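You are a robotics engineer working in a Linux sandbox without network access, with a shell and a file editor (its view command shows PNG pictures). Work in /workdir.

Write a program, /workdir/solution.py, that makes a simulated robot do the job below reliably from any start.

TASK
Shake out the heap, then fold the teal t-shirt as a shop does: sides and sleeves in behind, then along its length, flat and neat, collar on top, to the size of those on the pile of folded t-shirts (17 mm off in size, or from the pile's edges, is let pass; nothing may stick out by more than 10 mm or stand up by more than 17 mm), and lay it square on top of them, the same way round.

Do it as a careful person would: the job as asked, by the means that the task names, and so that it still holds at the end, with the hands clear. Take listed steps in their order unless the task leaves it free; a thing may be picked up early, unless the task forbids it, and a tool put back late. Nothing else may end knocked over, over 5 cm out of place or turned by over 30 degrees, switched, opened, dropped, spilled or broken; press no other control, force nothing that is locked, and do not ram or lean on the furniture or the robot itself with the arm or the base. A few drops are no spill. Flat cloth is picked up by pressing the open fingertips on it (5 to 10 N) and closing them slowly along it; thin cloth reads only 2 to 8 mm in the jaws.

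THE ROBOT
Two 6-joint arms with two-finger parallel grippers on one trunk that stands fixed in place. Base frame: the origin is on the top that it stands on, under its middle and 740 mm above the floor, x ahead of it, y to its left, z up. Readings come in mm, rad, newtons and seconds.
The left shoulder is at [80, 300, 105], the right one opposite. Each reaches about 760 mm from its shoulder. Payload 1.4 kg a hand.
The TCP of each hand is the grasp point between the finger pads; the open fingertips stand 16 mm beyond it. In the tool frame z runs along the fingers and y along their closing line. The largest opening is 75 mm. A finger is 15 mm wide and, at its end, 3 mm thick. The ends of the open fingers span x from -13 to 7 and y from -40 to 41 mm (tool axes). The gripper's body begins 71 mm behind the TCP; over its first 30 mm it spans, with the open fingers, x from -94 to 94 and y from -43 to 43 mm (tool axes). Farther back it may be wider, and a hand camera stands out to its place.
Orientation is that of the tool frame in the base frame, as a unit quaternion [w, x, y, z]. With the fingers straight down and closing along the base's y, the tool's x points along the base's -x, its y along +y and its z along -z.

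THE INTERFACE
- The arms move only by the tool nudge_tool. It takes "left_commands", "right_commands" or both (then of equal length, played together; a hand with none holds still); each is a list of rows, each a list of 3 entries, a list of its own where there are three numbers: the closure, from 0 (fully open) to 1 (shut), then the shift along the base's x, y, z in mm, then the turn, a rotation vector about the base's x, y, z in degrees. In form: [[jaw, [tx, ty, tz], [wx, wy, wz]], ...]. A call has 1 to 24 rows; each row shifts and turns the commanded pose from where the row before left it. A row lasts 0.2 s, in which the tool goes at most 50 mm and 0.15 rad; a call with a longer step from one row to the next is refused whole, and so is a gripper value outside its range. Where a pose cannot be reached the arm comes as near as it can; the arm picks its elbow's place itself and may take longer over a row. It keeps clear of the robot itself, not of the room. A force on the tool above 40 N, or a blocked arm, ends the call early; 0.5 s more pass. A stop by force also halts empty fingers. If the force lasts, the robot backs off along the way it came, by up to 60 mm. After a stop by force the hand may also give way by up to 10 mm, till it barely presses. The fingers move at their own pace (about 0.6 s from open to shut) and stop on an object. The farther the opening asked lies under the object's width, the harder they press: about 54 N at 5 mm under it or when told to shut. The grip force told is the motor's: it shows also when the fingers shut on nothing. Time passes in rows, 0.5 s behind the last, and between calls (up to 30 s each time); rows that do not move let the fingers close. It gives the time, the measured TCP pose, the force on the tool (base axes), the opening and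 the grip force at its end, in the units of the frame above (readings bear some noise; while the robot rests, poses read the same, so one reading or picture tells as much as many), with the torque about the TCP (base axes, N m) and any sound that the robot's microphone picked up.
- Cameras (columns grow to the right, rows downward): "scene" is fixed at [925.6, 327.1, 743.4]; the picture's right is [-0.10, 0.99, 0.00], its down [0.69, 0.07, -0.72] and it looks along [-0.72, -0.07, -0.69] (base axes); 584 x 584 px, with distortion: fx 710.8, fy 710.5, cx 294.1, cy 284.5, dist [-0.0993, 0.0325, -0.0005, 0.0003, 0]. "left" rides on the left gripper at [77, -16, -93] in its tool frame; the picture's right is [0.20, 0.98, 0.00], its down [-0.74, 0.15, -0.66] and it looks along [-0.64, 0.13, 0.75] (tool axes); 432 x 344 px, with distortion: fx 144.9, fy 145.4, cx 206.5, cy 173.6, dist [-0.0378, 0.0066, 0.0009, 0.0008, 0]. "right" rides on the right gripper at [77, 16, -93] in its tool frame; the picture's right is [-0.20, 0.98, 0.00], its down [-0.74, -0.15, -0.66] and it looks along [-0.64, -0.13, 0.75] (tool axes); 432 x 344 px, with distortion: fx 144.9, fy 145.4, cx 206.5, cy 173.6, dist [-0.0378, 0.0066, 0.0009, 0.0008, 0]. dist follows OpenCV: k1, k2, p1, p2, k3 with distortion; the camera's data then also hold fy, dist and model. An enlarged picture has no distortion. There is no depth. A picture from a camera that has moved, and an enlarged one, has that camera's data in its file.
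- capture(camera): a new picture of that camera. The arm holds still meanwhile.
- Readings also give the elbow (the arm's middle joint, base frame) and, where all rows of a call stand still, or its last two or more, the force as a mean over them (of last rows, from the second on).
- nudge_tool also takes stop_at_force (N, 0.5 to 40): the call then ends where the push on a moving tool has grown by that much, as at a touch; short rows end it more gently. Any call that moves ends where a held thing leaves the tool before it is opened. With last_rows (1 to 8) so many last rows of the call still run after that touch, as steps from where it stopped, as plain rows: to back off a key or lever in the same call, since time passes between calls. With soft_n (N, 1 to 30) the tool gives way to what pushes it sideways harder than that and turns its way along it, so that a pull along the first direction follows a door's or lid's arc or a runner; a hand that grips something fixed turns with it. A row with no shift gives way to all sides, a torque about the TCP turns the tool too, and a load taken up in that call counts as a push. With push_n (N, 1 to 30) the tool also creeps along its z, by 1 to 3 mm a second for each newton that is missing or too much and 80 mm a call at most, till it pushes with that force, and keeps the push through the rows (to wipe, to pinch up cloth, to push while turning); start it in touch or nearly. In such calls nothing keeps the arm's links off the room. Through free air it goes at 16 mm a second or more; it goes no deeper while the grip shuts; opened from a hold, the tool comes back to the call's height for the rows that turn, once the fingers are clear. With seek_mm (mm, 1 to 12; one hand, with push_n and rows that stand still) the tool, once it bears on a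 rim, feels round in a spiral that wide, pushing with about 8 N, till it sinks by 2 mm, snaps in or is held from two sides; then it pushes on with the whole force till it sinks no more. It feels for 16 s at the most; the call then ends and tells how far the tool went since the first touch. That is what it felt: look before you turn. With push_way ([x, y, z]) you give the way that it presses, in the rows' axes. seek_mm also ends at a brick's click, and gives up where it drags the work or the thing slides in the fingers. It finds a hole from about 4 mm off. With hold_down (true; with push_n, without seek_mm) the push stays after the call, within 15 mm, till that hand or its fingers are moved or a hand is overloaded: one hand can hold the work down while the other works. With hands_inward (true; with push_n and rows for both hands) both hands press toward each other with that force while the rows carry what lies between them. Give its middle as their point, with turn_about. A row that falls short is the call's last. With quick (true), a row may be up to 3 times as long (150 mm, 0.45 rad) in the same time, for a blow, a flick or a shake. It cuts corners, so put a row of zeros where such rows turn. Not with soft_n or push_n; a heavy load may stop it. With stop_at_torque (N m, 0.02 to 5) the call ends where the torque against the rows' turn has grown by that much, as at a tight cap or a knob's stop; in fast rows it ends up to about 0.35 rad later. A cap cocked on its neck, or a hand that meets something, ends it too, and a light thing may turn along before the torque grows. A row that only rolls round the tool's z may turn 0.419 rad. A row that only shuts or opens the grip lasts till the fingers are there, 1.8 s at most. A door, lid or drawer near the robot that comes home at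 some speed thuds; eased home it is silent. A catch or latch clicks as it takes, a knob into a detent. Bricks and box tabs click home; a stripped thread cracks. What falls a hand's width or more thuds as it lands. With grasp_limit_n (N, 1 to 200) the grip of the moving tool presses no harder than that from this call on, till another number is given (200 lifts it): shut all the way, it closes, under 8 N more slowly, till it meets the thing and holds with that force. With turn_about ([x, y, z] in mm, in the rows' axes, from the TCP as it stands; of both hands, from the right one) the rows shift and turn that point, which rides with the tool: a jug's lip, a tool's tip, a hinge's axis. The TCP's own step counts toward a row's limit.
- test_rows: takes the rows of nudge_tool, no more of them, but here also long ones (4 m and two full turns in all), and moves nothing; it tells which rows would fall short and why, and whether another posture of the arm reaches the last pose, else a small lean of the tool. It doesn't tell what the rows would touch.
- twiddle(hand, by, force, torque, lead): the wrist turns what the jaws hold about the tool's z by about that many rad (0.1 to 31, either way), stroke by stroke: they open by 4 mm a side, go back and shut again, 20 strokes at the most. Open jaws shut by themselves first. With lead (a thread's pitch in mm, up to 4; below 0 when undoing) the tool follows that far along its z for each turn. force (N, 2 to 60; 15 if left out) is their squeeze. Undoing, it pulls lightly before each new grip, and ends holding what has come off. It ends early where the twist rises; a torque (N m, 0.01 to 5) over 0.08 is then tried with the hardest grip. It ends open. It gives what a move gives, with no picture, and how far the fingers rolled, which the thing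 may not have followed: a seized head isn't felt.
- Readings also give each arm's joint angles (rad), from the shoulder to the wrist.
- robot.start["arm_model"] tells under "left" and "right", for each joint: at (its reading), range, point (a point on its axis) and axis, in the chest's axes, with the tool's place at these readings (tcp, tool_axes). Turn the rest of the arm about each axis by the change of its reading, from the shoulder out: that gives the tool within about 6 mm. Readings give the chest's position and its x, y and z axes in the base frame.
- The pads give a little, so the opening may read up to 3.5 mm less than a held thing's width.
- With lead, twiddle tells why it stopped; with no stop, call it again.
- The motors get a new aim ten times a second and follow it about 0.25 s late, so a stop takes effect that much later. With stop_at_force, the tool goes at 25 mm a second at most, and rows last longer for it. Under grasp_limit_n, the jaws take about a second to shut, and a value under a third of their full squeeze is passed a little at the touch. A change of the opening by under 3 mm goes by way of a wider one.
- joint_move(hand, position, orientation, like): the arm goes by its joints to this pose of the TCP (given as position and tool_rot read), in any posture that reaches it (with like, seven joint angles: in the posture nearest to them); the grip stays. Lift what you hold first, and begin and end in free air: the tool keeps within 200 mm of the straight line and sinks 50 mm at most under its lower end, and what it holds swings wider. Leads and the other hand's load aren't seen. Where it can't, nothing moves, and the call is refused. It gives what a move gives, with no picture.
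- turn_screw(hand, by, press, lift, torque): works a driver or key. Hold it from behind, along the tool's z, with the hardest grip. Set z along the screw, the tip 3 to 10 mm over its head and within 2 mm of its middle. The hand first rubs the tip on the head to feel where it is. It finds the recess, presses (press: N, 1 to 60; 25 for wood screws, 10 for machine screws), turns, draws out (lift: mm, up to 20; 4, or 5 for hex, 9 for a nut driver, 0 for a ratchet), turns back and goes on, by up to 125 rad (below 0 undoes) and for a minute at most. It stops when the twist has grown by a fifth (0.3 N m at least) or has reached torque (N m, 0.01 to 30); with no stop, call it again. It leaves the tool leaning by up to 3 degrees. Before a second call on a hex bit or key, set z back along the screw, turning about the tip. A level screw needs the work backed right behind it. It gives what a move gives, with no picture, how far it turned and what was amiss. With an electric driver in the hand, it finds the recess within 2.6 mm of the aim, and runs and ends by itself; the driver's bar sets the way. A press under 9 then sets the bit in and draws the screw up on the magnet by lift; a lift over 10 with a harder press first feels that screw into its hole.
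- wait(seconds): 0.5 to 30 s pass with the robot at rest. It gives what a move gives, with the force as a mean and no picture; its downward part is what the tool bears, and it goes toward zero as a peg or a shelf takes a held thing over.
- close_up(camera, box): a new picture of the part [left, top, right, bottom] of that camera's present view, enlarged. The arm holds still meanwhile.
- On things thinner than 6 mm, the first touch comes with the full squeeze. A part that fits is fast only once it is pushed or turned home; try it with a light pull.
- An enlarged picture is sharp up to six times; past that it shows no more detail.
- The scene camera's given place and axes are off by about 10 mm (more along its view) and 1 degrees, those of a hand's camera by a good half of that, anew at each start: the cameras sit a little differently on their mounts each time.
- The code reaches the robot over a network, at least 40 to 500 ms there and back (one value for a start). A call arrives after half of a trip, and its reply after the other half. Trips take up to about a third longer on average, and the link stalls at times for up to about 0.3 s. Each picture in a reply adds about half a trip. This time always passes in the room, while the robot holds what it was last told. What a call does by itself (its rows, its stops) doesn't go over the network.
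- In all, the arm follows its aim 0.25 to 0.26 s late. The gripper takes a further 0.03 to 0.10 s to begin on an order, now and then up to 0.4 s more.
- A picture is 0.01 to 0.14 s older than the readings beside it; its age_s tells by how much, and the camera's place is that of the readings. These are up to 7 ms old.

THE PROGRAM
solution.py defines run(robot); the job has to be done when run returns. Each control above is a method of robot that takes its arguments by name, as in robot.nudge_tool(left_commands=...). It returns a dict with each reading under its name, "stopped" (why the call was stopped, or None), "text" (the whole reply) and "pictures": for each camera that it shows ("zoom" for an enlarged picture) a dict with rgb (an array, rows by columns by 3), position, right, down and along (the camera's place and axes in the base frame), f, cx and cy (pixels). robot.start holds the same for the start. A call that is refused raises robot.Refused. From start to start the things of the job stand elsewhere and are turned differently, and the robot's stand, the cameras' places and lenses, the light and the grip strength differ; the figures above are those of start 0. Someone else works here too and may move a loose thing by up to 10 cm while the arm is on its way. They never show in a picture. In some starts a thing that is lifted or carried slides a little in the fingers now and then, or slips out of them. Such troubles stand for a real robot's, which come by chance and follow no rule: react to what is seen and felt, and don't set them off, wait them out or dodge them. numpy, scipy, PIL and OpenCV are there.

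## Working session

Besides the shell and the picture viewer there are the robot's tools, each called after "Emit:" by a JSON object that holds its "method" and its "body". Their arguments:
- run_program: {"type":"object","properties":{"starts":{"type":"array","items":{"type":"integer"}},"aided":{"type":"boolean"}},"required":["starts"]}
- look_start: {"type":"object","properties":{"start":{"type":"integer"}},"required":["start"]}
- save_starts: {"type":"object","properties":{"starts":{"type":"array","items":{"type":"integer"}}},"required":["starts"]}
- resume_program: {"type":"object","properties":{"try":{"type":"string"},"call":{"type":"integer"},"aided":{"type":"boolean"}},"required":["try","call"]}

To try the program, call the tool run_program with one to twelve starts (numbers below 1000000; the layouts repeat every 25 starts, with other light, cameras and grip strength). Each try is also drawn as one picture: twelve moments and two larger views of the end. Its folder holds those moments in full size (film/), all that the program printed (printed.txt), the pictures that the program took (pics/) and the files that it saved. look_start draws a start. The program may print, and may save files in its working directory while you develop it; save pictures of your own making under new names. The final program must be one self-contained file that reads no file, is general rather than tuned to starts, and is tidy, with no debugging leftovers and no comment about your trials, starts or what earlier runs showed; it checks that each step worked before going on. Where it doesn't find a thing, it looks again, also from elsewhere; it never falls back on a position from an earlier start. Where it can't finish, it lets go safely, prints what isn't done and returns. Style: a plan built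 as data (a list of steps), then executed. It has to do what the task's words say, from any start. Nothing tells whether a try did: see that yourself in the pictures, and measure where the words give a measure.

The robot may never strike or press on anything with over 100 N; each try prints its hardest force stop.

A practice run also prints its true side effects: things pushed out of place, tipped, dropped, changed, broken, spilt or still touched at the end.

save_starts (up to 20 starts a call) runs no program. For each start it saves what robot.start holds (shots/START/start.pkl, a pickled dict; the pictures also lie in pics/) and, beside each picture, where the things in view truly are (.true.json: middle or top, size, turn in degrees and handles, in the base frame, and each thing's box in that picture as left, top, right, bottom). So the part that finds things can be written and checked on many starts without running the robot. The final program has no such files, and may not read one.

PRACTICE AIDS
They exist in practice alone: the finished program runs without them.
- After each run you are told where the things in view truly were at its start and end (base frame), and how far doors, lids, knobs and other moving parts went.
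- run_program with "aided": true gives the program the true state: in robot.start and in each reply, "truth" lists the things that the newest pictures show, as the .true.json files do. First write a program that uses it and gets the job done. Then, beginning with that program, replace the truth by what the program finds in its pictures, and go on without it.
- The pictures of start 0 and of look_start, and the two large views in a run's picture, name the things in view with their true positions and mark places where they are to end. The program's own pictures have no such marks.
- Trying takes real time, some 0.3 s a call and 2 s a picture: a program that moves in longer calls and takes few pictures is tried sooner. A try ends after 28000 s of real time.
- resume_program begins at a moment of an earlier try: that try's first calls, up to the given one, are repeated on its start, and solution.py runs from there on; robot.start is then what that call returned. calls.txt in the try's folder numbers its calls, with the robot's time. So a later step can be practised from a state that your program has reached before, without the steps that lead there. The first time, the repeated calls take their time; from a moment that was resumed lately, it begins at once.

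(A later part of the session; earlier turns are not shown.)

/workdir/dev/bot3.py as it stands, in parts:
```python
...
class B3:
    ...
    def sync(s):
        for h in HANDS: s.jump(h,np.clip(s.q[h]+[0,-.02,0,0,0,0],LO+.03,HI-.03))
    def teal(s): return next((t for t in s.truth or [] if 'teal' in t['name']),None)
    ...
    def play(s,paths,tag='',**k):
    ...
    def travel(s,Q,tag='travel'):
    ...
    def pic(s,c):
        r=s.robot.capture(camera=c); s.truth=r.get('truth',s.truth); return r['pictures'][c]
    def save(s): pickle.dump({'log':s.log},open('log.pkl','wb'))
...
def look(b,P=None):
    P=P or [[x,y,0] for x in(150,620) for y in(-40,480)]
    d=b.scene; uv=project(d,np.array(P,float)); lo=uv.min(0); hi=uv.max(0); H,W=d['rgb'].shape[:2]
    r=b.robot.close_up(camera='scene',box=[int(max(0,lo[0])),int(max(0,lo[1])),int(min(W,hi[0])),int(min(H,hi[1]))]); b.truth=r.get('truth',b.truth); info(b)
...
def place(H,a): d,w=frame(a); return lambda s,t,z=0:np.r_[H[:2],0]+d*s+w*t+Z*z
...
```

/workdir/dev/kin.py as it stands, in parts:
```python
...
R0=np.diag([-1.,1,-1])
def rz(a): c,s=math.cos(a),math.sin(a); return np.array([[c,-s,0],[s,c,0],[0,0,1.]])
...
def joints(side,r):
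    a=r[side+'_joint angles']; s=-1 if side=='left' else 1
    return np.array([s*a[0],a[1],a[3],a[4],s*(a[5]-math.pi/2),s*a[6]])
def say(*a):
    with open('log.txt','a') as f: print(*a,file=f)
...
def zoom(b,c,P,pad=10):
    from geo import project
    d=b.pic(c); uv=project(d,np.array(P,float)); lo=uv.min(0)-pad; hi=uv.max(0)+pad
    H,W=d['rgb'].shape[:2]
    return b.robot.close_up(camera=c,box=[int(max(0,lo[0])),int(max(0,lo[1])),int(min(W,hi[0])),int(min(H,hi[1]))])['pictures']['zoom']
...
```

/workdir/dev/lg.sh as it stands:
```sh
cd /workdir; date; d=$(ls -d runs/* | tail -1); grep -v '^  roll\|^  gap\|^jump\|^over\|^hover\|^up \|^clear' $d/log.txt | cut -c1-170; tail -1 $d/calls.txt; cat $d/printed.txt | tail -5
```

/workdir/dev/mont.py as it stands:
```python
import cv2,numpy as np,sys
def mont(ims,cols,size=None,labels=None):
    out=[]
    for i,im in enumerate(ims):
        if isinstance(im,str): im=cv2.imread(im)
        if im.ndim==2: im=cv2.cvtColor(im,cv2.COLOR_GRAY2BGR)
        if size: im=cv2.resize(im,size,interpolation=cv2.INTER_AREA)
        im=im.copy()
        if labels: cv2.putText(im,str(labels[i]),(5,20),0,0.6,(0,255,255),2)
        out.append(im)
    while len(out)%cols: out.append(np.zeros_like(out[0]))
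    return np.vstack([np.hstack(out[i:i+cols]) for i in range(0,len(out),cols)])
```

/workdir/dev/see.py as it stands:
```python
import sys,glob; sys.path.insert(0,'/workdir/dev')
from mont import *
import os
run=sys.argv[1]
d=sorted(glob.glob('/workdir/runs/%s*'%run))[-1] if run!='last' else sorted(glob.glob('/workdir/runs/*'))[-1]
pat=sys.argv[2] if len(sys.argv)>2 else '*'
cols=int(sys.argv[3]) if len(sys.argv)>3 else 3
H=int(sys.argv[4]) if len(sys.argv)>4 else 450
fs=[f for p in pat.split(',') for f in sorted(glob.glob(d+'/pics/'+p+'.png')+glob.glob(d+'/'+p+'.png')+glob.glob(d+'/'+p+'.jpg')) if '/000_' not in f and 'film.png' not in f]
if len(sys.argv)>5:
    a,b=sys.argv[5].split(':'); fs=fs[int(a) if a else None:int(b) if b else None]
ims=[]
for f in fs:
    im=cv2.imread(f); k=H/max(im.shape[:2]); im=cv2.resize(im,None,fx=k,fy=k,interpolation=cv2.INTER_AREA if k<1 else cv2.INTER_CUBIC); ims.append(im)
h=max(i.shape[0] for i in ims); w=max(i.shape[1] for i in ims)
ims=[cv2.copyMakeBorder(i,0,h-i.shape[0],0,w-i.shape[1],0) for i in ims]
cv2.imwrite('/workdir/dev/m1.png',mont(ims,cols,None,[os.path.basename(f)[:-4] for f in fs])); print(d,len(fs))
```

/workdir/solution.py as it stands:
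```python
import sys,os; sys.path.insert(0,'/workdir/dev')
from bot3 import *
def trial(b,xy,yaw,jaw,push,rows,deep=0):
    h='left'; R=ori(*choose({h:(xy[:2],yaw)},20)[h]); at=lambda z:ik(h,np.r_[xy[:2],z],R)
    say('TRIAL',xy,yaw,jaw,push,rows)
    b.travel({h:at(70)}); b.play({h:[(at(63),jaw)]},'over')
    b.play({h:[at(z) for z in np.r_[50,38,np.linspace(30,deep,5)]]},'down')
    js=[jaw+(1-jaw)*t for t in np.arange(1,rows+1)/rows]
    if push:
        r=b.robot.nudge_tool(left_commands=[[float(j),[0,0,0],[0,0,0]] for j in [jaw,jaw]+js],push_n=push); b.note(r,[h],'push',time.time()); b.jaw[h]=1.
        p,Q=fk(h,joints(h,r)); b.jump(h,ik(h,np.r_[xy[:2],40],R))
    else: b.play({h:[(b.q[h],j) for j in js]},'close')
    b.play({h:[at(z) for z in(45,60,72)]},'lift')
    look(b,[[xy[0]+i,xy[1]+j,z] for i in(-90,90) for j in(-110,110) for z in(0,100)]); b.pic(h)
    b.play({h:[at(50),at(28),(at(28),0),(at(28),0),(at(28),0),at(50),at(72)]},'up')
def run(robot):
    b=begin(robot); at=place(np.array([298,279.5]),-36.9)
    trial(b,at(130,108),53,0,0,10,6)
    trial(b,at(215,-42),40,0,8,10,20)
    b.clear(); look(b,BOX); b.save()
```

Emit:
{"method": "resume_program", "body": {"try": "038_start8", "call": 114, "aided": true}}

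```text
start 8: the program ran to its end; ended at 287 s after 21 calls; force stops 0; side effects: none; picture: runs/040_start8/film.png
truly, at the start (base frame, mm): teal t-shirt middle [490.0, 146.0, 32.0], its own corners (two of the hem, then the upper outer ends) [[430.0, 198.0, 1.0], [488.0, 154.0, 1.0], [455.0, 42.0, 1.0], [505.0, 239.0, 1.0]], the middle of its top edge [533.0, 71.0, 5.0], 20% lying open; folded orange t-shirt middle [278.0, -161.0, 31.0], turned 44.0 degrees; folded blue t-shirt middle [270.0, -155.0, 10.0], turned 42.0 degrees; lid middle [212.0, 622.0, 126.0], turned 45.0 degrees; pickle crock middle [212.0, 622.0, 61.0], turned 45.0 degrees; stone mortar middle [99.0, 523.0, 45.0], turned 45.0 degrees
truly, at the end (base frame, mm): teal t-shirt middle [473.0, 181.0, 13.0], its own corners (two of the hem, then the upper outer ends) [[402.0, 374.0, 9.0], [242.0, 178.0, 13.0], [519.0, 126.0, 11.0], [585.0, 221.0, 27.0]], the middle of its top edge [592.0, 64.0, 2.0], 49% lying open; lid middle [212.0, 622.0, 126.0], turned 45.0 degrees; folded orange t-shirt middle [278.0, -161.0, 31.0], turned 44.0 degrees; pickle crock middle [212.0, 622.0, 61.0], turned 45.0 degrees; folded blue t-shirt middle [270.0, -155.0, 10.0], turned 42.0 degrees; stone mortar middle [99.0, 523.0, 45.0], turned 45.0 degrees
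```

```bash
cd /workdir; sh dev/lg.sh; python dev/see.py last '*zoom,*left' 3 600 1:
```

```text
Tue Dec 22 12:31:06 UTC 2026
TRIAL [466.80438994 287.81131382   0.        ] 53 0 0 10
travel t=249.1 r2 | l 467,279,68 e 0,-9,-2 F 1,0,0 op 34.0  
down t=252.7 r8 | l 468,288,18 e 1,1,12 F 2,0,11 op 74.7  
close t=261.1 r59 | l 467,288,18 e 0,0,12 F 1,0,9 op 8.4  
lift t=262.6 r11 | l 468,289,67 e 2,1,-5 F 1,0,-1 op 8.3  
    [[[404,373,7],[226,184,5],[540,115,10],[585,226,31]],[626,76,2],[[598,24,9],[660,117,12],[420,387,17],[226,184,5]]] 0.53 78.0
TRIAL [444.71455211 116.8228959    0.        ] 40 0 8 10
travel t=269.0 r2 | l 443,114,75 e -2,-3,5 F -4,1,-1 op 75.1  
down t=272.1 r9 | l 447,118,24 e 2,1,4 F 0,0,2 op 75.1  
push t=276.4 r0 | l 446,119,19 e 1,2,-1 F 0,1,10 op 7.5  
lift t=278.7 r17 | l 446,117,71 e 2,0,-1 F -2,1,-1 op 7.4  
    [[[402,374,10],[256,199,15],[517,124,39],[585,222,26]],[591,64,2],[[567,26,5],[642,150,9],[422,388,13],[251,186,2]]] 0.47 84.0
    [[[402,374,9],[242,178,13],[519,126,11],[585,221,27]],[592,64,2],[[571,23,12],[642,150,9],[422,388,13],[242,178,13]]] 0.49 49.0
135 286.9 s close_up
/workdir/runs/040_start8 5
```

View /workdir/dev/m1.png

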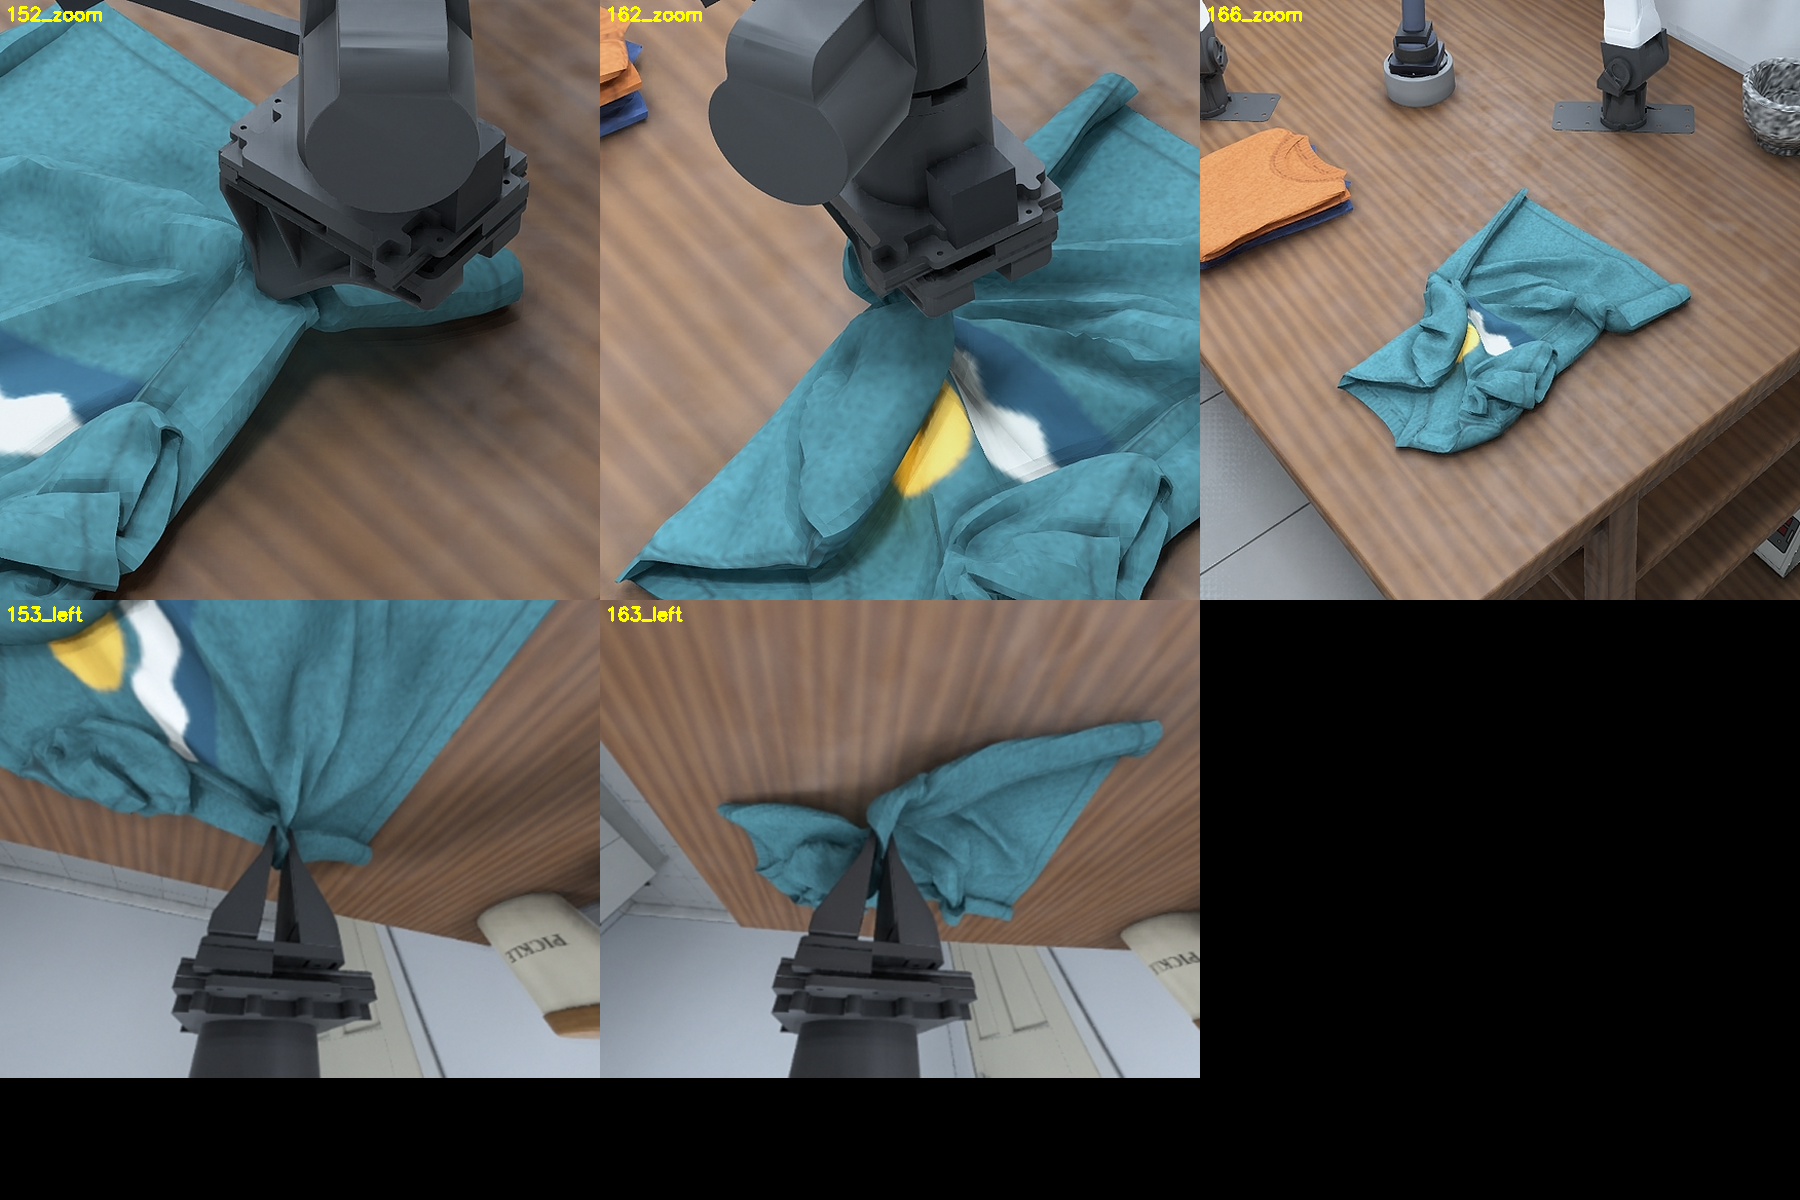

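```bash
cd /workdir; for r in 018 019 020 021 023; do echo "== $r"; cat runs/${r}_start8/solution.py | sed -n '3,$p' | cut -c1-250; grep '^    \[\|stance' runs/${r}_start8/log.txt | cut -c1-140; tail -1 runs/${r}_start8/calls.txt; done
```

```text
== 018
def run(robot):
    b=B3(robot); b.scene=pickle.load(open('/workdir/shots/8/start.pkl','rb'))['pictures']['scene']
    T={'left':([572,88],None),'right':([232,70],None)}
    if not b.pinch(T): return b.save()
    b.carry({'left':[[560,200,200],[420,380,400],[330,430,410]],'right':[[235,60,200],[300,20,400],[330,50,410]]},'lift',yaw={'left':20,'right':50}); look(b)
    b.carry({'left':[[215,430,380],[215,430,330],[480,430,75],[535,430,25]],'right':[[215,45,380],[215,45,330],[480,45,75],[535,45,25]]},'lay'); look(b)
    b.drop(HANDS); b.clear(); look(b); b.save()
  stance {'left': array([-22.,  27.]), 'right': array([65., 18.])}
88 177.0 s joint_move
== 019
def run(robot):
    b=B3(robot); b.scene=pickle.load(open('/workdir/shots/8/start.pkl','rb'))['pictures']['scene']
    b.sync(); T={'left':([572,88],None),'right':([232,70],None)}
    if not b.pinch(T): return b.save()
    b.carry({'left':[[560,200,200],[420,380,400],[330,430,410]],'right':[[235,60,200],[300,20,400],[330,50,410]]},'lift',yaw={'left':20,'right':50}); look(b)
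    b.carry({'left':[[215,430,380],[215,430,330],[480,430,75],[535,430,25]],'right':[[215,45,380],[215,45,330],[480,45,75],[535,45,25]]},'lay'); look(b)
    b.drop(HANDS); b.clear(); look(b); b.save()
  stance {'left': array([-22.,  27.]), 'right': array([65., 24.])}
90 181.0 s nudge_tool
== 020
def run(robot):
    b=B3(robot); b.scene=pickle.load(open('/workdir/shots/8/start.pkl','rb'))['pictures']['scene']
    b.sync(); T={'left':([572,88],None),'right':([232,70],None)}
    if not b.pinch(T): return b.save()
    b.carry({'left':[[560,200,200],[420,380,400],[330,430,410]],'right':[[235,60,200],[300,20,400],[330,50,410]]},'lift',yaw={'left':20,'right':50}); look(b)
    b.carry({'left':[[215,430,380],[215,430,330],[480,430,75],[535,430,25]],'right':[[215,45,380],[215,45,330],[480,45,75],[535,45,25]]},'lay'); look(b)
    b.drop(HANDS); b.clear(); look(b); b.save()
  stance {'left': array([-22.,  27.]), 'right': array([65., 36.])}
    [[[328,53,115],[327,76,371],[372,402,347],[311,365,16]],[337,468,253],[[350,48,129],[333,483,307],[318,477,201],[320,52,147]]] 0.16 416.
    [[[268,16,2],[525,54,5],[508,379,1],[284,334,1]],[401,447,2],[[536,55,9],[554,419,13],[231,391,9],[268,16,2]]] 0.84 28.0
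    [[[271,19,4],[550,59,2],[504,384,1],[284,335,1]],[399,449,2],[[553,55,13],[547,428,26],[231,391,9],[271,19,4]]] 0.87 33.0
101 203.2 s close_up
== 021
def under(b,P,u,yaw,H=160):
    if not b.pinch({h:(P[h],yaw) for h in P}): raise SystemExit
    u=np.r_[u,0]; G={h:np.r_[P[h],0] for h in P}; Z=np.array([0,0,1.])
    b.carry({h:[G[h]+u*(H-15)+Z*H] for h in P},'lift',step=20); look(b)
    b.carry({h:[G[h]+u*(H-40)+Z*(H-25),G[h]+u*25+Z*50,G[h]+Z*24] for h in P},'lay',step=15); look(b)
    b.drop(HANDS,jaw=.5); b.clear(); look(b)
def run(robot):
    b=B3(robot); b.scene=pickle.load(open('/workdir/shots/8/start.pkl','rb'))['pictures']['scene']; b.sync()
    under(b,{'left':np.array([493,418.]),'right':np.array([516,68.])},np.array([-1,-.06]),3)
    under(b,{'left':np.array([306,408.]),'right':np.array([328,45.])},np.array([1,.06]),93)
    b.save()
  stance {'left': array([3., 3.]), 'right': array([ 3., 39.])}
    [[[305,19,8],[406,51,87],[400,391,37],[292,332,1]],[344,444,75],[[460,76,2],[349,454,130],[236,385,8],[305,19,8]]] 0.43 156.0
    [[[302,18,3],[511,56,2],[439,386,1],[294,333,1]],[409,447,2],[[544,57,7],[530,430,20],[249,397,12],[302,18,3]]] 0.75 26.0
    [[[302,18,2],[517,52,2],[438,386,1],[294,333,1]],[405,451,2],[[551,53,2],[532,433,21],[240,387,8],[302,18,2]]] 0.77 26.0
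  stance {'left': array([93.,  0.]), 'right': array([93.,  0.])}
    [[[473,38,131],[516,53,2],[438,386,1],[416,366,29]],[455,461,65],[[550,54,2],[528,436,21],[461,481,13],[446,55,12]]] 0.33 165.0
    [[[347,20,2],[516,54,2],[437,385,1],[398,357,1]],[388,457,2],[[550,54,2],[523,438,21],[309,438,4],[335,20,2]]] 0.64 30.0
    [[[358,21,2],[516,54,2],[438,385,1],[398,357,1]],[390,458,2],[[550,54,2],[524,437,21],[298,422,13],[337,24,4]]] 0.64 29.0
127 250.2 s close_up
== 023
Z=np.array([0,0,1.])
def run(robot):
    b=B3(robot); b.scene=pickle.load(open('/workdir/shots/8/start.pkl','rb'))['pictures']['scene']; b.sync()
    P={'left':np.array([488,420.]),'right':np.array([508,70.])}
    if not b.pinch({h:(P[h],93) for h in P}): return
    Y={'left':405,'right':35}
    b.carry({h:[[330,Y[h],200],[330,Y[h],370]] for h in P},'lift'); look(b)
    b.carry({h:[[240,Y[h],345],[240,Y[h],300],[440,Y[h],70],[475,Y[h],24]] for h in P},'lay',step=22); look(b)
    b.drop(HANDS,jaw=.5); b.clear(); look(b)
    t=b.teal(); C=np.array(t['own_corners'])[:,:2]; N=np.array(t['neck'][:2])
    P={'left':np.array([N[0]-90,408.]),'right':np.array([C[0,0]+60,C[0,1]+14])}; say(P)
    if not b.pinch({h:(P[h],90) for h in P}): return
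    u=np.array([1.,0,0]); G={h:np.r_[P[h],0]+[0,8 if h=='left' else -8,0] for h in P}; H=160
    b.carry({h:[G[h]+u*(H-15)+Z*H] for h in P},'lift',step=20); look(b)
    b.carry({h:[G[h]+u*(H-40)+Z*(H-25),G[h]+u*25+Z*50,G[h]+Z*24] for h in P},'lay',step=15)
    b.drop(HANDS,jaw=.5); b.clear(); look(b); b.save()
  stance {'left': array([93.,  0.]), 'right': array([83., 39.])}
    [[[337,19,122],[372,37,330],[348,369,230],[307,345,36]],[335,443,273],[[372,37,330],[337,449,234],[325,453,222],[334,16,167]]] 0.16 371.
    [[[271,3,2],[489,30,1],[381,351,1],[225,326,1]],[416,432,2],[[504,31,12],[490,422,10],[217,359,16],[271,3,2]]] 0.71 28.0
    [[[271,3,2],[494,34,2],[381,351,1],[225,326,1]],[416,432,2],[[516,36,7],[497,423,21],[217,359,16],[271,3,2]]] 0.74 31.0
  stance {'left': array([90.,  0.]), 'right': array([90.,  0.])}
    [[[474,10,76],[493,36,2],[379,352,1],[412,338,26]],[471,435,68],[[503,11,118],[511,424,10],[472,451,18],[464,12,27]]] 0.24 161.0
    [[[376,5,2],[494,36,2],[379,352,1],[407,333,5]],[399,425,2],[[515,37,8],[502,418,13],[317,415,17],[341,-3,13]]] 0.52 29.0
126 252.6 s close_up
```

```bash
cd /workdir; cat > dev/arm.py <<'E'
import math
import numpy as np
from scipy.spatial.transform import Rotation

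HANDS = ('left', 'right')
UP = np.array([0.0, 0.0, 1.0])

# ---------------------------------------------------------------- arm model (mm, rad)

BASE = {'left': np.array([60.0, 300.0, 105.0]), 'right': np.array([60.0, -300.0, 105.0])}
MIRROR = {'left': -1, 'right': 1}
UPPER_ARM, FOREARM, WRIST, ELBOW_OFFSET = 264.0, 252.25, 74.0, 0.2403
TCP = np.array([44.5, 0.0, 166.0])       # from the wrist's hub, tool axes
TIP = np.array([-3.0, 0.0, 16.0])        # middle between the fingertips, from the TCP
LOW = np.array([-2.58, -0.75, 0.45, -1.536, -1.535, -2.059])
HIGH = np.array([2.58, 2.059, 3.054, 1.536, 1.535, 2.059])
HAND_BALLS = np.array([[0, 0, -150], [0, 0, -100], [70, 0, -90], [-70, 0, -90], [0, 0, -45], [0, 0, 0], [85, 0, -100.0]])
RADII = np.array([48, 48, 48, 72, 28, 28, 28, 28, 28, 40, 62, 25, 25, 15, 22, 16, 13, 12.0])
HAND_CORNERS = np.array([[x, y, -71.0] for x in (-94, 94) for y in (-43, 43)])


def heading(angle):
    """Level unit vector at an angle in degrees."""
    return np.array([math.cos(math.radians(angle)), math.sin(math.radians(angle)), 0.0])


def bearing(v):
    return math.degrees(math.atan2(v[1], v[0]))


def wrap(angle, turn=360):
    return (angle + turn / 2) % turn - turn / 2


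def attitude(yaw, tilt=0.0, lean=0.0):
    """Tool axes for a pinched ridge along `yaw`: the fingers tilt toward it and lean to its left."""
    return Rotation.from_euler('ZXY', [yaw, lean, -tilt], degrees=True).as_matrix() @ np.diag([-1.0, 1.0, -1.0])


def chain(hand, q):
    """TCP, tool axes and the centres of the balls that cover the arm, for joints of any leading shape."""
    a, b, c, d, e, f = np.moveaxis(np.asarray(q, float)[..., None], -2, 0)
    out = np.concatenate([np.cos(a), np.sin(a), 0 * a], -1)
    side = np.concatenate([-np.sin(a), np.cos(a), 0 * a], -1)

    def way(angle):
        return out * np.sin(angle) + UP * np.cos(angle)

    def between(start, end, shares):
        return start[..., None, :] + (end - start)[..., None, :] * shares[:, None]

    shoulder = BASE[hand] + 20 * out
    elbow = shoulder + UPPER_ARM * way(b)
    wrist = elbow + FOREARM * way(b + c - ELBOW_OFFSET)
    x, z = way(b + c + d + math.pi / 2), way(b + c + d)
    hub = wrist + WRIST * z
    y, z = side * np.cos(e) + z * np.sin(e), z * np.cos(e) - side * np.sin(e)
    x, y = x * np.cos(f) + y * np.sin(f), y * np.cos(f) - x * np.sin(f)
    axes = np.stack([x, y, z], -1)
    tcp = hub + axes @ TCP
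    balls = [between(shoulder, elbow, np.arange(2, 6) / 5), between(elbow, wrist, np.arange(1, 7) / 6),
             hub[..., None, :], tcp[..., None, :] + HAND_BALLS @ np.swapaxes(axes, -1, -2)]
    return tcp, axes, np.concatenate(balls, -2)


def fingertips(hand, q):
    tcp, axes, _ = chain(hand, q)
    return tcp + axes @ TIP


def gaps(first, second):
    """For each ball of one arm, the room to the other arm."""
    distance = np.linalg.norm(first[..., :, None, :] - second[..., None, :, :], axis=-1)
    return (distance - RADII[:, None] - RADII).min(-1)


def first_guess(hand, point, yaw):
    """Joints with the fingers about over a point and the ridge about along yaw."""
    toward = point - BASE[hand]
    far = np.clip((np.hypot(*toward[:2]) - 200) / 450, 0, 1)
    roll = np.clip(wrap(bearing(toward) - yaw), -105, 105)
    return np.array([math.radians(bearing(toward)), 1.2 * far, 2.2 - 1.5 * far, 0.9 - 0.4 * far, 0.0, math.radians(roll)])


def settle(joints, goals, room, inertia=1.0):
    """Joints that best meet the goals, from the given ones on, and the cost that is left.

    A goal is (fingertip point, tool axes, three weighted base directions along which a turn counts).
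    Hands without a goal stay as they are and are kept clear of."""
    moved = [hand for hand in HANDS if hand in goals]
    before = np.concatenate([joints[hand] for hand in moved])
    parked = {hand: chain(hand, joints[hand])[2] for hand in joints if hand not in goals}
    low, high = np.tile(LOW, len(moved)) + 0.07, np.tile(HIGH, len(moved)) - 0.07

    def misfit(x):
        parts, balls = [inertia * (x - before), 400 * (x - np.clip(x, low, high))], dict(parked)
        for i, hand in enumerate(moved):
            point, wanted, weights = goals[hand]
            tcp, axes, balls[hand] = chain(hand, x[:, 6 * i:6 * i + 6])
            turn = Rotation.from_matrix(axes @ wanted.T).as_rotvec()
            corners = tcp[:, None, 2] + axes[:, 2] @ HAND_CORNERS.T
            pole = np.linalg.norm(balls[hand][..., :2], axis=-1) - RADII
            parts += [2 * (tcp + axes @ TIP - point), turn @ weights.T,
                      0.5 * np.maximum(0, min(point[2], 45) + 25 - corners), 0.5 * np.maximum(0, 70 - pole)]
        if len(balls) == 2:
            parts.append(0.6 * np.maximum(0, room - gaps(balls['left'], balls['right'])))
        return np.concatenate(parts, 1)

    x, size = before.copy(), len(before)
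    for _ in range(40):
        errors = misfit(np.vstack([x, x + 1e-5 * np.eye(size)]))
        slope = (errors[1:] - errors[0]).T / 1e-5
        steps = [-np.linalg.solve(slope.T @ slope + damping * np.eye(size), slope.T @ errors[0]) for damping in (1, 30, 1e3, 3e4, 1e6)]
        trials = x + np.array([step * min(1, 0.4 / max(np.abs(step).max(), 1e-9)) for step in steps] + [0 * x])
        costs = (misfit(trials) ** 2).sum(1)
        x = trials[costs.argmin()]
        if costs[-1] - costs.min() < 0.002 + 0.001 * costs.min():
            break
    return dict(joints, **{hand: x[6 * i:6 * i + 6] for i, hand in enumerate(moved)}), costs.min()


def firmness(yaw, lean, tilt, swing):
    """Weights on turns about the ridge, about the closing line and about the vertical."""
    return np.array([lean * heading(yaw), tilt * heading(yaw + 90), swing * UP])
E
cat > dev/bot4.py <<'E'
import sys; sys.path.insert(0,'/workdir/dev')
from bot3 import *
import arm as A
from arm import heading,bearing,attitude,chain,fingertips,settle,firmness,first_guess,gaps,UP
ROOM=66
def stance(Q,T,flip,tilt):
    "T: hand -> (point, ridge yaw); returns joints on the cloth, cost"
    Q=dict(Q); G={}
    for h,(p,yaw) in T.items():
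        yaw=yaw+180*flip[h]; p=np.r_[p[:2],0]; Q[h]=first_guess(h,p,yaw); G[h]=(p+UP*30,attitude(yaw,tilt[h]),firmness(yaw,200,6,30))
    Q,c=settle(Q,G,ROOM,.1)
    for h in T:
        y=bearing(np.cross(chain(h,Q[h])[1][:,1],UP)); G[h]=(G[h][0],attitude(y,tilt[h]),firmness(y,200,6,0)); 
    return Q,c
def route(Q,W,lean=None,step=20,firm=(8,20,20),yaw=None):
    "W: hand -> fingertip waypoints; the grips turn with the line between the hands; lean: hand -> degrees at each waypoint, toward the left of the line right->left"
    hs=list(W); P={h:np.array([fingertips(h,Q[h])]+list(W[h])) for h in hs}; R0={h:chain(h,Q[h])[1] for h in hs}
    d=np.r_[0,np.cumsum(np.max([np.linalg.norm(np.diff(P[h],axis=0),axis=1) for h in hs],0)+1e-6)]; ts=np.linspace(0,d[-1],math.ceil(d[-1]/step)+1)
    X={h:np.stack([np.interp(ts,d,P[h][:,i]) for i in range(3)],1) for h in hs}
    if len(hs)==2: e=X['left']-X['right']; ang=np.degrees(np.unwrap(np.arctan2(e[:,1],e[:,0])))
    else: ang=np.full(len(ts),yaw if yaw is not None else bearing(-R0[hs[0]][:,0]))
    def leaning(h):
        z=R0[h][:,2]; return math.degrees(math.atan2(z@heading(ang[0]+90),-z[2]))
    L={h:np.interp(ts,d,np.r_[leaning(h),lean[h] if lean else [0]*(len(d)-1)]) for h in hs}
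    out=[]; cost=0
    for i in range(1,len(ts)):
        G={}
        for h in hs:
            R=Rot.from_rotvec(heading(ang[i])*(L[h][i]-L[h][0]),degrees=True).as_matrix()@rz(math.radians(ang[i]-ang[0]))@R0[h]
            G[h]=(X[h][i],R,firmness(ang[i],*firm))
        Q,c=settle(Q,G,ROOM,4); out.append(Q); cost+=c
    miss=max(np.linalg.norm(fingertips(h,q[h])-X[h][i+1]) for i,q in enumerate(out) for h in hs)
    return out,cost/len(out),miss
def describe(h,q,yaw):
    R=chain(h,q)[1]; z=R[:,2]; e=Rot.from_matrix(rz(-math.radians(yaw))@R@R0.T).as_euler('XYZ',degrees=True); return f'{h[0]} lean {e[0]:.0f} tilt {-e[1]:.0f} twist {e[2]:.0f}'
def best(b,T,W,lean=None,tilts=(-15,0,20,40)):
    import itertools
    opts={}
    for h in T:
        o=[]
        for f in(0,1):
            for t in tilts:
                Q,c=stance({},{h:T[h]},{h:f},{h:t}); o.append((c,f,t))
        m=min(o)[0]; opts[h]=[v[1:] for v in o if v[0]<m+60]
    res=[]
    for combo in itertools.product(*opts.values()):
        Q,c=stance(b.q,T,{h:v[0] for h,v in zip(T,combo)},{h:v[1] for h,v in zip(T,combo)})
        if any(np.abs(np.r_[Q['left']-r[1]['left'],Q['right']-r[1]['right']]).max()<.12 for r in res): continue
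        out,c2,miss=route(Q,W,lean,step=90); res.append((c+c2,Q,combo,c,c2,miss))
    res.sort(key=lambda v:v[0]); say('  best',[(r[2],round(r[3]),round(r[4]),round(r[5])) for r in res[:3]]); return res[0][1]
class B4(B3):
    def tip(s,h): return fingertips(h,s.q[h])
    def go(s,W,tag,lean=None,step=20,**k):
        out,c,miss=route(s.q,W,lean,step,**k); Q=out[-1]; e=fingertips('left',Q['left'])-fingertips('right',Q['right'])
        say('  route',round(c),'miss',round(miss,1),'gap',round(min(gaps(chain('left',q['left'])[2],chain('right',q['right'])[2]).min() for q in out)),[describe(h,Q[h],bearing(e)) for h in W])
        return s.play({h:[q[h] for q in out] for h in W},tag)
    def column(s,Q,hs,zs):
        "the stance Q moved to these fingertip heights"
        out=[]; G={h:(fingertips(h,Q[h]),chain(h,Q[h])[1]) for h in hs}
        for z in zs:
            Q,_=settle(Q,{h:(np.r_[G[h][0][:2],z[h] if isinstance(z,dict) else z],G[h][1],firmness(bearing(np.cross(G[h][1][:,1],UP)),200,30,60)) for h in hs},ROOM-8,1); out.append(Q)
        return out
    def grab(s,Q,hs,jaw=.5,rows=1,floor=0,deep=7,least=.8):
        say('  stance',[describe(h,Q[h],bearing(np.cross(chain(h,Q[h])[1][:,1],UP)))+' yaw %.0f'%bearing(np.cross(chain(h,Q[h])[1][:,1],UP)) for h in hs])
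        low={h:floor-(deep+max(0,np.hypot(*(fingertips(h,Q[h])-BASE[h])[:2])-200)/40)+10*abs(chain(h,Q[h])[1][2,0])+(3 if h=='right' else 0) for h in hs}
        s.travel({h:s.column(Q,hs,[floor+70])[0][h] for h in hs},'over')
        s.play({h:[(q[h],jaw) for q in s.column(Q,hs,[floor+58,floor+48])] for h in hs},'hover')
        for k in range(3):
            C=s.column(dict(s.q,**{h:Q[h] for h in hs}),hs,[floor+34]+[{h:low[h]-6*k+u for h in hs} for u in(30,22,16,11,5,0)])
            s.play({h:[(C[0][h],jaw)]*(3 if k else 1)+[q[h] for q in C[1:]] for h in hs},'down')
            s.play({h:[(s.q[h],jaw+(1-jaw)*t/rows) for t in range(1,rows+1)] for h in hs},'close')
            hs=[h for h in hs if s.last[h+'_opening']<least]
            if not hs: return True
        return False
    def release(s,hs,jaw=.4,by=None):
        s.play({h:[(s.q[h],jaw)] for h in hs},'open'); Q=s.q; out=[]; G={h:(s.tip(h),chain(h,Q[h])[1]) for h in hs}
        by={h:np.zeros(3) for h in hs}|(by or {})
        for u,z in([(.25,0),(.5,0),(.75,0),(1,0)] if any(np.any(v) for v in by.values()) else [])+[(1,20),(1,45),(1,70)]:
            Q,_=settle(Q,{h:(G[h][0]+by[h]*u+UP*z,G[h][1],8*np.eye(3)) for h in hs},ROOM,2); out.append(Q)
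        s.play({h:[q[h] for q in out] for h in hs},'up')
def start(robot,run=None,tag=None):
    b=B4(robot); b.scene=pickle.load(open('/workdir/shots/8/start.pkl','rb'))['pictures']['scene']
    if run is None: b.sync(); return b
    L=[l for l in pickle.load(open(f'/workdir/runs/{run}_start8/log.pkl','rb'))['log'] if l['tag']==(tag or l['tag'])][-1]; b.q=dict(L['q']); b.cmd=dict(L['cmd']); b.jaw={h:1. for h in HANDS}
    return b
E
cat > solution.py <<'E'
import sys,os; sys.path.insert(0,'/workdir/dev')
from bot4 import *
def run(robot):
    b=start(robot); t0=time.time(); look(b,BOX); S={'left':1,'right':-1}
    at=place(np.array([411,197.]),-89.5); pl=place(np.array([278,-161.]),-46); box=[[x,y,z] for x in(130,450) for y in(-340,50) for z in (0,200)]; W=77
    T={h:(at(0,W*S[h]),.5) for h in S}
    lift={h:[at(0,(W+2)*S[h],60),at(0,(W+2)*S[h],150),at(0,(W+2)*S[h],262)] for h in S}
    move={h:[pl(-135,(W+2)*S[h],262)] for h in S}
    lay={h:[pl(-125,(W+2)*S[h],242),pl(40,(W+2)*S[h],92),pl(84,(W+2)*S[h],60)] for h in S}
    lean={'left':[0,20,30],'right':[0,40,50]}
    Q=best(b,T,{h:lift[h]+move[h]+lay[h] for h in S},{h:[0]*4+lean[h] for h in S}); say(time.time()-t0)
    if not b.grab(Q,HANDS,jaw=0,rows=10,floor=3): return
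    b.go({h:lift[h][:2] for h in S},'lift',step=14); look(b,[at(i,j,z) for i in(-200,200) for j in(-170,170) for z in(0,230)])
    b.go({h:lift[h][2:] for h in S},'lift',step=14); look(b,[at(i,j,z) for i in(-150,150) for j in(-170,170) for z in(0,300)])
    b.go(move,'move',step=25); look(b,box)
    b.go(lay,'lay',lean,step=13); look(b,box); b.pic('left'); b.pic('right')
    b.release(HANDS,jaw=.5,by={h:heading(-46)*45+UP*8 for h in S}); b.travel({'left':np.array([0.9,-0.15,1.0,1.44,0,0]),'right':np.array([0.18,-0.31,1.07,1.44,-0.2,1.95])}); look(b,box)
    zoom(b,'right',[pl(i*160,j*140,42) for i in(-1,1) for j in(-1,1)]); say(b.teal()); b.save(); say(time.ctime())
E
python dev/mock.py 023 >/dev/null; grep -v '^    \[' /tmp/mock_start8/log.txt | cut -c1-190
```

```text
jump t=252.4 r0 | l 227,512,392 e 0,0,0 F 1,-1,0 op 3.0  ['']
jump t=252.4 r0 | r 340,-268,361 e 0,0,0 F -1,0,3 op 3.0  ['']
  best [(((0, 20), (0, 20)), 601, 42, 0), (((0, -15), (0, 40)), 731, 98, 0), (((0, -15), (0, 20)), 819, 43, 0)]
1.4955573081970215
  stance ['l lean -0 tilt 26 twist -0 yaw -22', 'r lean -2 tilt 39 twist 0 yaw 23']
  gap 51
over t=257.1 r0 | l 478,198,77 e 0,-5,-8 F 1,-1,0 op 3.0 | r 321,198,85 e 0,9,3 F -1,0,3 op 3.0  ['']
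hover t=258.2 r0 | l 482,206,64 e 2,2,0 F 1,-1,0 op 3.0 | r 325,187,60 e 3,-2,-2 F -1,0,3 op 3.0  ['']
down t=260.3 r0 | l 479,202,18 e -1,-1,10 F 1,-1,0 op 3.0 | r 326,194,18 e 4,4,9 F -1,0,3 op 3.0  ['']
close t=263.0 r0 | l 479,202,18 e -1,-1,10 F 1,-1,0 op 3.0 | r 326,194,18 e 4,4,9 F -1,0,3 op 3.0  ['']
  route 20 miss 0.2 gap 64 ['l lean -18 tilt 25 twist -28', 'r lean 32 tilt 30 twist 28']
lift t=266.3 r0 | l 480,204,173 e -1,1,10 F 1,-1,0 op 3.0 | r 323,187,171 e 1,-1,11 F -1,0,3 op 3.0  ['']
  route 16 miss 0.1 gap 66 ['l lean -18 tilt 30 twist -30', 'r lean 41 tilt 31 twist 31']
lift t=268.8 r0 | l 479,202,272 e 0,-1,-1 F 1,-1,0 op 3.0 | r 324,187,286 e 3,1,16 F -1,0,3 op 3.0  ['']
  route 12 miss 0.1 gap 65 ['l lean -35 tilt 24 twist -32', 'r lean 10 tilt 33 twist 32']
move t=272.7 r0 | l 226,-3,271 e -3,5,-1 F 1,-1,0 op 3.0 | r 121,-133,280 e -1,-4,6 F -1,0,3 op 3.0  ['']
  route 28 miss 0.1 gap 65 ['l lean -27 tilt 21 twist -35', 'r lean 23 tilt 29 twist 30']
lay t=278.2 r0 | l 391,-168,73 e 9,-2,1 F 1,-1,0 op 3.0 | r 276,-288,69 e 0,0,-2 F -1,0,3 op 3.0  ['']
open t=279.1 r0 | l 391,-168,73 e 9,-2,1 F 1,-1,0 op 3.0 | r 276,-288,69 e 0,0,-2 F -1,0,3 op 3.0  ['']
up t=281.2 r0 | l 410,-198,151 e -2,-2,4 F 1,-1,0 op 3.0 | r 307,-322,157 e -1,-2,8 F -1,0,3 op 3.0  ['']
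  gap 88
travel t=286.7 r0 | l 253,511,374 e 22,-6,-7 F 1,-1,0 op 3.0 | r 302,-182,451 e 1,-1,-3 F -1,0,3 op 3.0  ['']
travel t=287.6 r0 | l 227,512,378 e -5,-4,-4 F 1,-1,0 op 3.0 | r 299,-182,467 e -3,-1,13 F -1,0,3 op 3.0  ['']
{'name': 'teal t-shirt', 'centre': [411.0, 232.0, 8.0], 'corners': [[515.0, 37.0, 8.0], [502.0, 418.0, 13.0], [317.0, 415.0, 17.0], [341.0, -3.0, 13.0]], 'top_z': 29.0, 'own_corners': [[376.
Tue Dec 22 12:34:37 2026
```

```bash
cd /workdir; cp solution.py dev/exp_final1.py; cat > solution.py <<'E'
import sys,os; sys.path.insert(0,'/workdir/dev')
from bot4 import *
def run(robot):
    b=B4(robot); b.sync(); rng=np.random.default_rng(int(os.getcwd().split('start')[-1])); D=[]; t0=time.time(); S={'left':1,'right':-1}
    while len(D)<450 and time.time()-t0<420:
        m=np.array([rng.uniform(200,520),rng.uniform(-250,300),rng.uniform(30,280)]); th=rng.uniform(-15,110); sep=np.arange(320,70,-13.); P={}
        for h in HANDS:
            for k in range(30):
                R=attitude(th+180*rng.integers(2)+rng.normal(0,25),rng.uniform(-40,45),rng.uniform(-45,45)); q=[ik(h,m+heading(th)*S[h]*s/2,R) for s in sep]
                if min(map(margin,q))>.05: P[h]=q; break
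        if len(P)<2: continue
        args={}
        for h in HANDS:
            Q=[b.q[h]+(P[h][0]-b.q[h])*u for u in(0,.25,.5,.75)]+P[h]; F=[fk(h,q) for q in Q]
            args[h+'_commands']=[[0.,[float(v) for v in c[0]-a[0]],[float(v) for v in Rot.from_matrix(c[1]@a[1].T).as_rotvec(degrees=True)]] for a,c in zip(F,F[1:])]
        try: r=robot.test_rows(**args); D.append((P,r['text']))
        except robot.Refused as e: say('refused',e)
    pickle.dump(D,open('data.pkl','wb')); say(len(D),time.time()-t0)
E
```

```text
(no output)
```

Emit:
{"method": "run_program", "body": {"starts": [8,1,12], "aided": true}}

```text
start 8: the program ran to its end; ended at 113 s after 452 calls; force stops 0; side effects: none; picture: runs/041_start8/film.png
truly, at the start (base frame, mm): teal t-shirt middle [490.0, 146.0, 32.0], its own corners (two of the hem, then the upper outer ends) [[430.0, 198.0, 1.0], [488.0, 154.0, 1.0], [455.0, 42.0, 1.0], [505.0, 239.0, 1.0]], the middle of its top edge [533.0, 71.0, 5.0], 20% lying open; folded orange t-shirt middle [278.0, -161.0, 31.0], turned 44.0 degrees; folded blue t-shirt middle [270.0, -155.0, 10.0], turned 42.0 degrees; lid middle [212.0, 622.0, 126.0], turned 45.0 degrees; pickle crock middle [212.0, 622.0, 61.0], turned 45.0 degrees; stone mortar middle [99.0, 523.0, 45.0], turned 45.0 degrees
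truly, at the end (base frame, mm): teal t-shirt middle [490.0, 146.0, 32.0], its own corners (two of the hem, then the upper outer ends) [[430.0, 198.0, 1.0], [488.0, 154.0, 1.0], [455.0, 42.0, 1.0], [505.0, 239.0, 1.0]], the middle of its top edge [533.0, 71.0, 5.0], 20% lying open; folded orange t-shirt middle [278.0, -161.0, 31.0], turned 44.0 degrees; folded blue t-shirt middle [270.0, -155.0, 10.0], turned 42.0 degrees; lid middle [212.0, 622.0, 126.0], turned 45.0 degrees; pickle crock middle [212.0, 622.0, 61.0], turned 45.0 degrees; stone mortar middle [99.0, 523.0, 45.0], turned 45.0 degrees

start 1: the program ran to its end; ended at 131 s after 452 calls; force stops 0; side effects: none; picture: runs/041_start1/film.png
truly, at the start (base frame, mm): teal t-shirt middle [472.0, 137.0, 32.0], its own corners (two of the hem, then the upper outer ends) [[531.0, 84.0, 1.0], [474.0, 129.0, 1.0], [507.0, 241.0, 1.0], [457.0, 44.0, 1.0]], the middle of its top edge [429.0, 212.0, 5.0], 21% lying open; folded orange t-shirt middle [254.0, -185.0, 31.0], turned 35.0 degrees; folded blue t-shirt middle [249.0, -176.0, 10.0], turned 33.0 degrees; lid middle [212.0, 622.0, 126.0], turned 45.0 degrees; pickle crock middle [212.0, 622.0, 61.0], turned 45.0 degrees; stone mortar middle [99.0, 523.0, 45.0], turned 45.0 degrees
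truly, at the end (base frame, mm): teal t-shirt middle [472.0, 137.0, 32.0], its own corners (two of the hem, then the upper outer ends) [[531.0, 84.0, 1.0], [474.0, 129.0, 1.0], [507.0, 241.0, 1.0], [457.0, 44.0, 1.0]], the middle of its top edge [429.0, 212.0, 5.0], 21% lying open; folded orange t-shirt middle [254.0, -185.0, 31.0], turned 35.0 degrees; folded blue t-shirt middle [249.0, -176.0, 10.0], turned 33.0 degrees; lid middle [212.0, 622.0, 126.0], turned 45.0 degrees; pickle crock middle [212.0, 622.0, 61.0], turned 45.0 degrees; stone mortar middle [99.0, 523.0, 45.0], turned 45.0 degrees

start 12: the program ran to its end; ended at 153 s after 452 calls; force stops 0; side effects: none; picture: runs/041_start12/film.png
truly, at the start (base frame, mm): teal t-shirt middle [490.0, 146.0, 32.0], its own corners (two of the hem, then the upper outer ends) [[430.0, 198.0, 1.0], [488.0, 154.0, 1.0], [455.0, 42.0, 1.0], [505.0, 239.0, 1.0]], the middle of its top edge [533.0, 71.0, 5.0], 20% lying open; folded orange t-shirt middle [208.0, -90.0, 31.0], turned 48.0 degrees; folded blue t-shirt middle [195.0, -86.0, 10.0], turned 46.0 degrees; lid middle [212.0, 622.0, 126.0], turned 45.0 degrees; pickle crock middle [212.0, 622.0, 61.0], turned 45.0 degrees; stone mortar middle [99.0, 523.0, 45.0], turned 45.0 degrees
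truly, at the end (base frame, mm): teal t-shirt middle [490.0, 146.0, 32.0], its own corners (two of the hem, then the upper outer ends) [[430.0, 198.0, 1.0], [488.0, 154.0, 1.0], [455.0, 42.0, 1.0], [505.0, 239.0, 1.0]], the middle of its top edge [533.0, 71.0, 5.0], 20% lying open; folded orange t-shirt middle [208.0, -90.0, 31.0], turned 48.0 degrees; folded blue t-shirt middle [195.0, -86.0, 10.0], turned 46.0 degrees; lid middle [212.0, 622.0, 126.0], turned 45.0 degrees; pickle crock middle [212.0, 622.0, 61.0], turned 45.0 degrees; stone mortar middle [99.0, 523.0, 45.0], turned 45.0 degrees
```

```bash
cd /workdir; cat runs/041*/log.txt | grep -v jump | tail; python - <<'E'
import pickle,re,collections
D=pickle.load(open('runs/041_start8/data.pkl','rb'))
for P,t in D[:5]: print(t[:700]); print('--')
print(collections.Counter(re.sub(r'[-\d.]+','#',l)[:110] for P,t in D for l in t.split('\n')).most_common(14))
E
```

```text
450 263.27357816696167
450 271.1133155822754
450 246.45673370361328
left hand would fall short: row 14 (row 14: the arm would meet the other arm; short by 6.0 mm and 0.0 rad; another posture of the arm reaches the last pose)
--
every row is in reach
--
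every row is in reach
--
every row is in reach
--
every row is in reach
--
[('every row is in reach', 320), ('left hand would fall short: row # (row #: the arm would meet the other arm; short by # mm and # rad; another p', 59), ('right hand would fall short: row #, # (row #: the arm would meet the other arm; short by # mm and # rad; anoth', 27), ('right hand would fall short: row # (row #: the arm would meet the other arm; short by # mm and # rad; another ', 21), ('left hand would fall short: row #, # (row #: the arm would meet the other arm; short by # mm and # rad; anothe', 19), ('left hand would fall short: row #, #, # (row #: the arm would meet the other arm; short by # mm and # rad; ano', 14), ('right hand would fall short: row #, #, #, #, #, #, #, #, #, #, #, #, #, #, #, #, #, #, #, # (row #: the arm wo', 3), ("right hand would fall short: row #, #, #, # (row #: the arm would meet the robot's body; short by # mm and # r", 3), ("right hand would fall short: row # (row #: the arm would meet the robot's body; short by # mm and # rad; anoth", 3), ("right hand would fall short: row #, # (row #: the arm would meet the robot's body; short by # mm and # rad; an", 2), ("right hand would fall short: row #, #, #, #, #, # (row #: the arm would meet the robot's body; short by # mm a", 2), ("right hand would fall short: row #, #, #, #, # (row #: the arm would meet the robot's body; short by # mm and ", 2), ("right hand would fall short: row #, #, #, #, #, #, #, #, #, #, # (row #: the arm would meet the robot's body; ", 2), ('right hand would fall short: row #, #, #, #, #, #, #, #, #, #, #, #, #, #, #, #, #, # (row #: the arm would me', 2)]
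```

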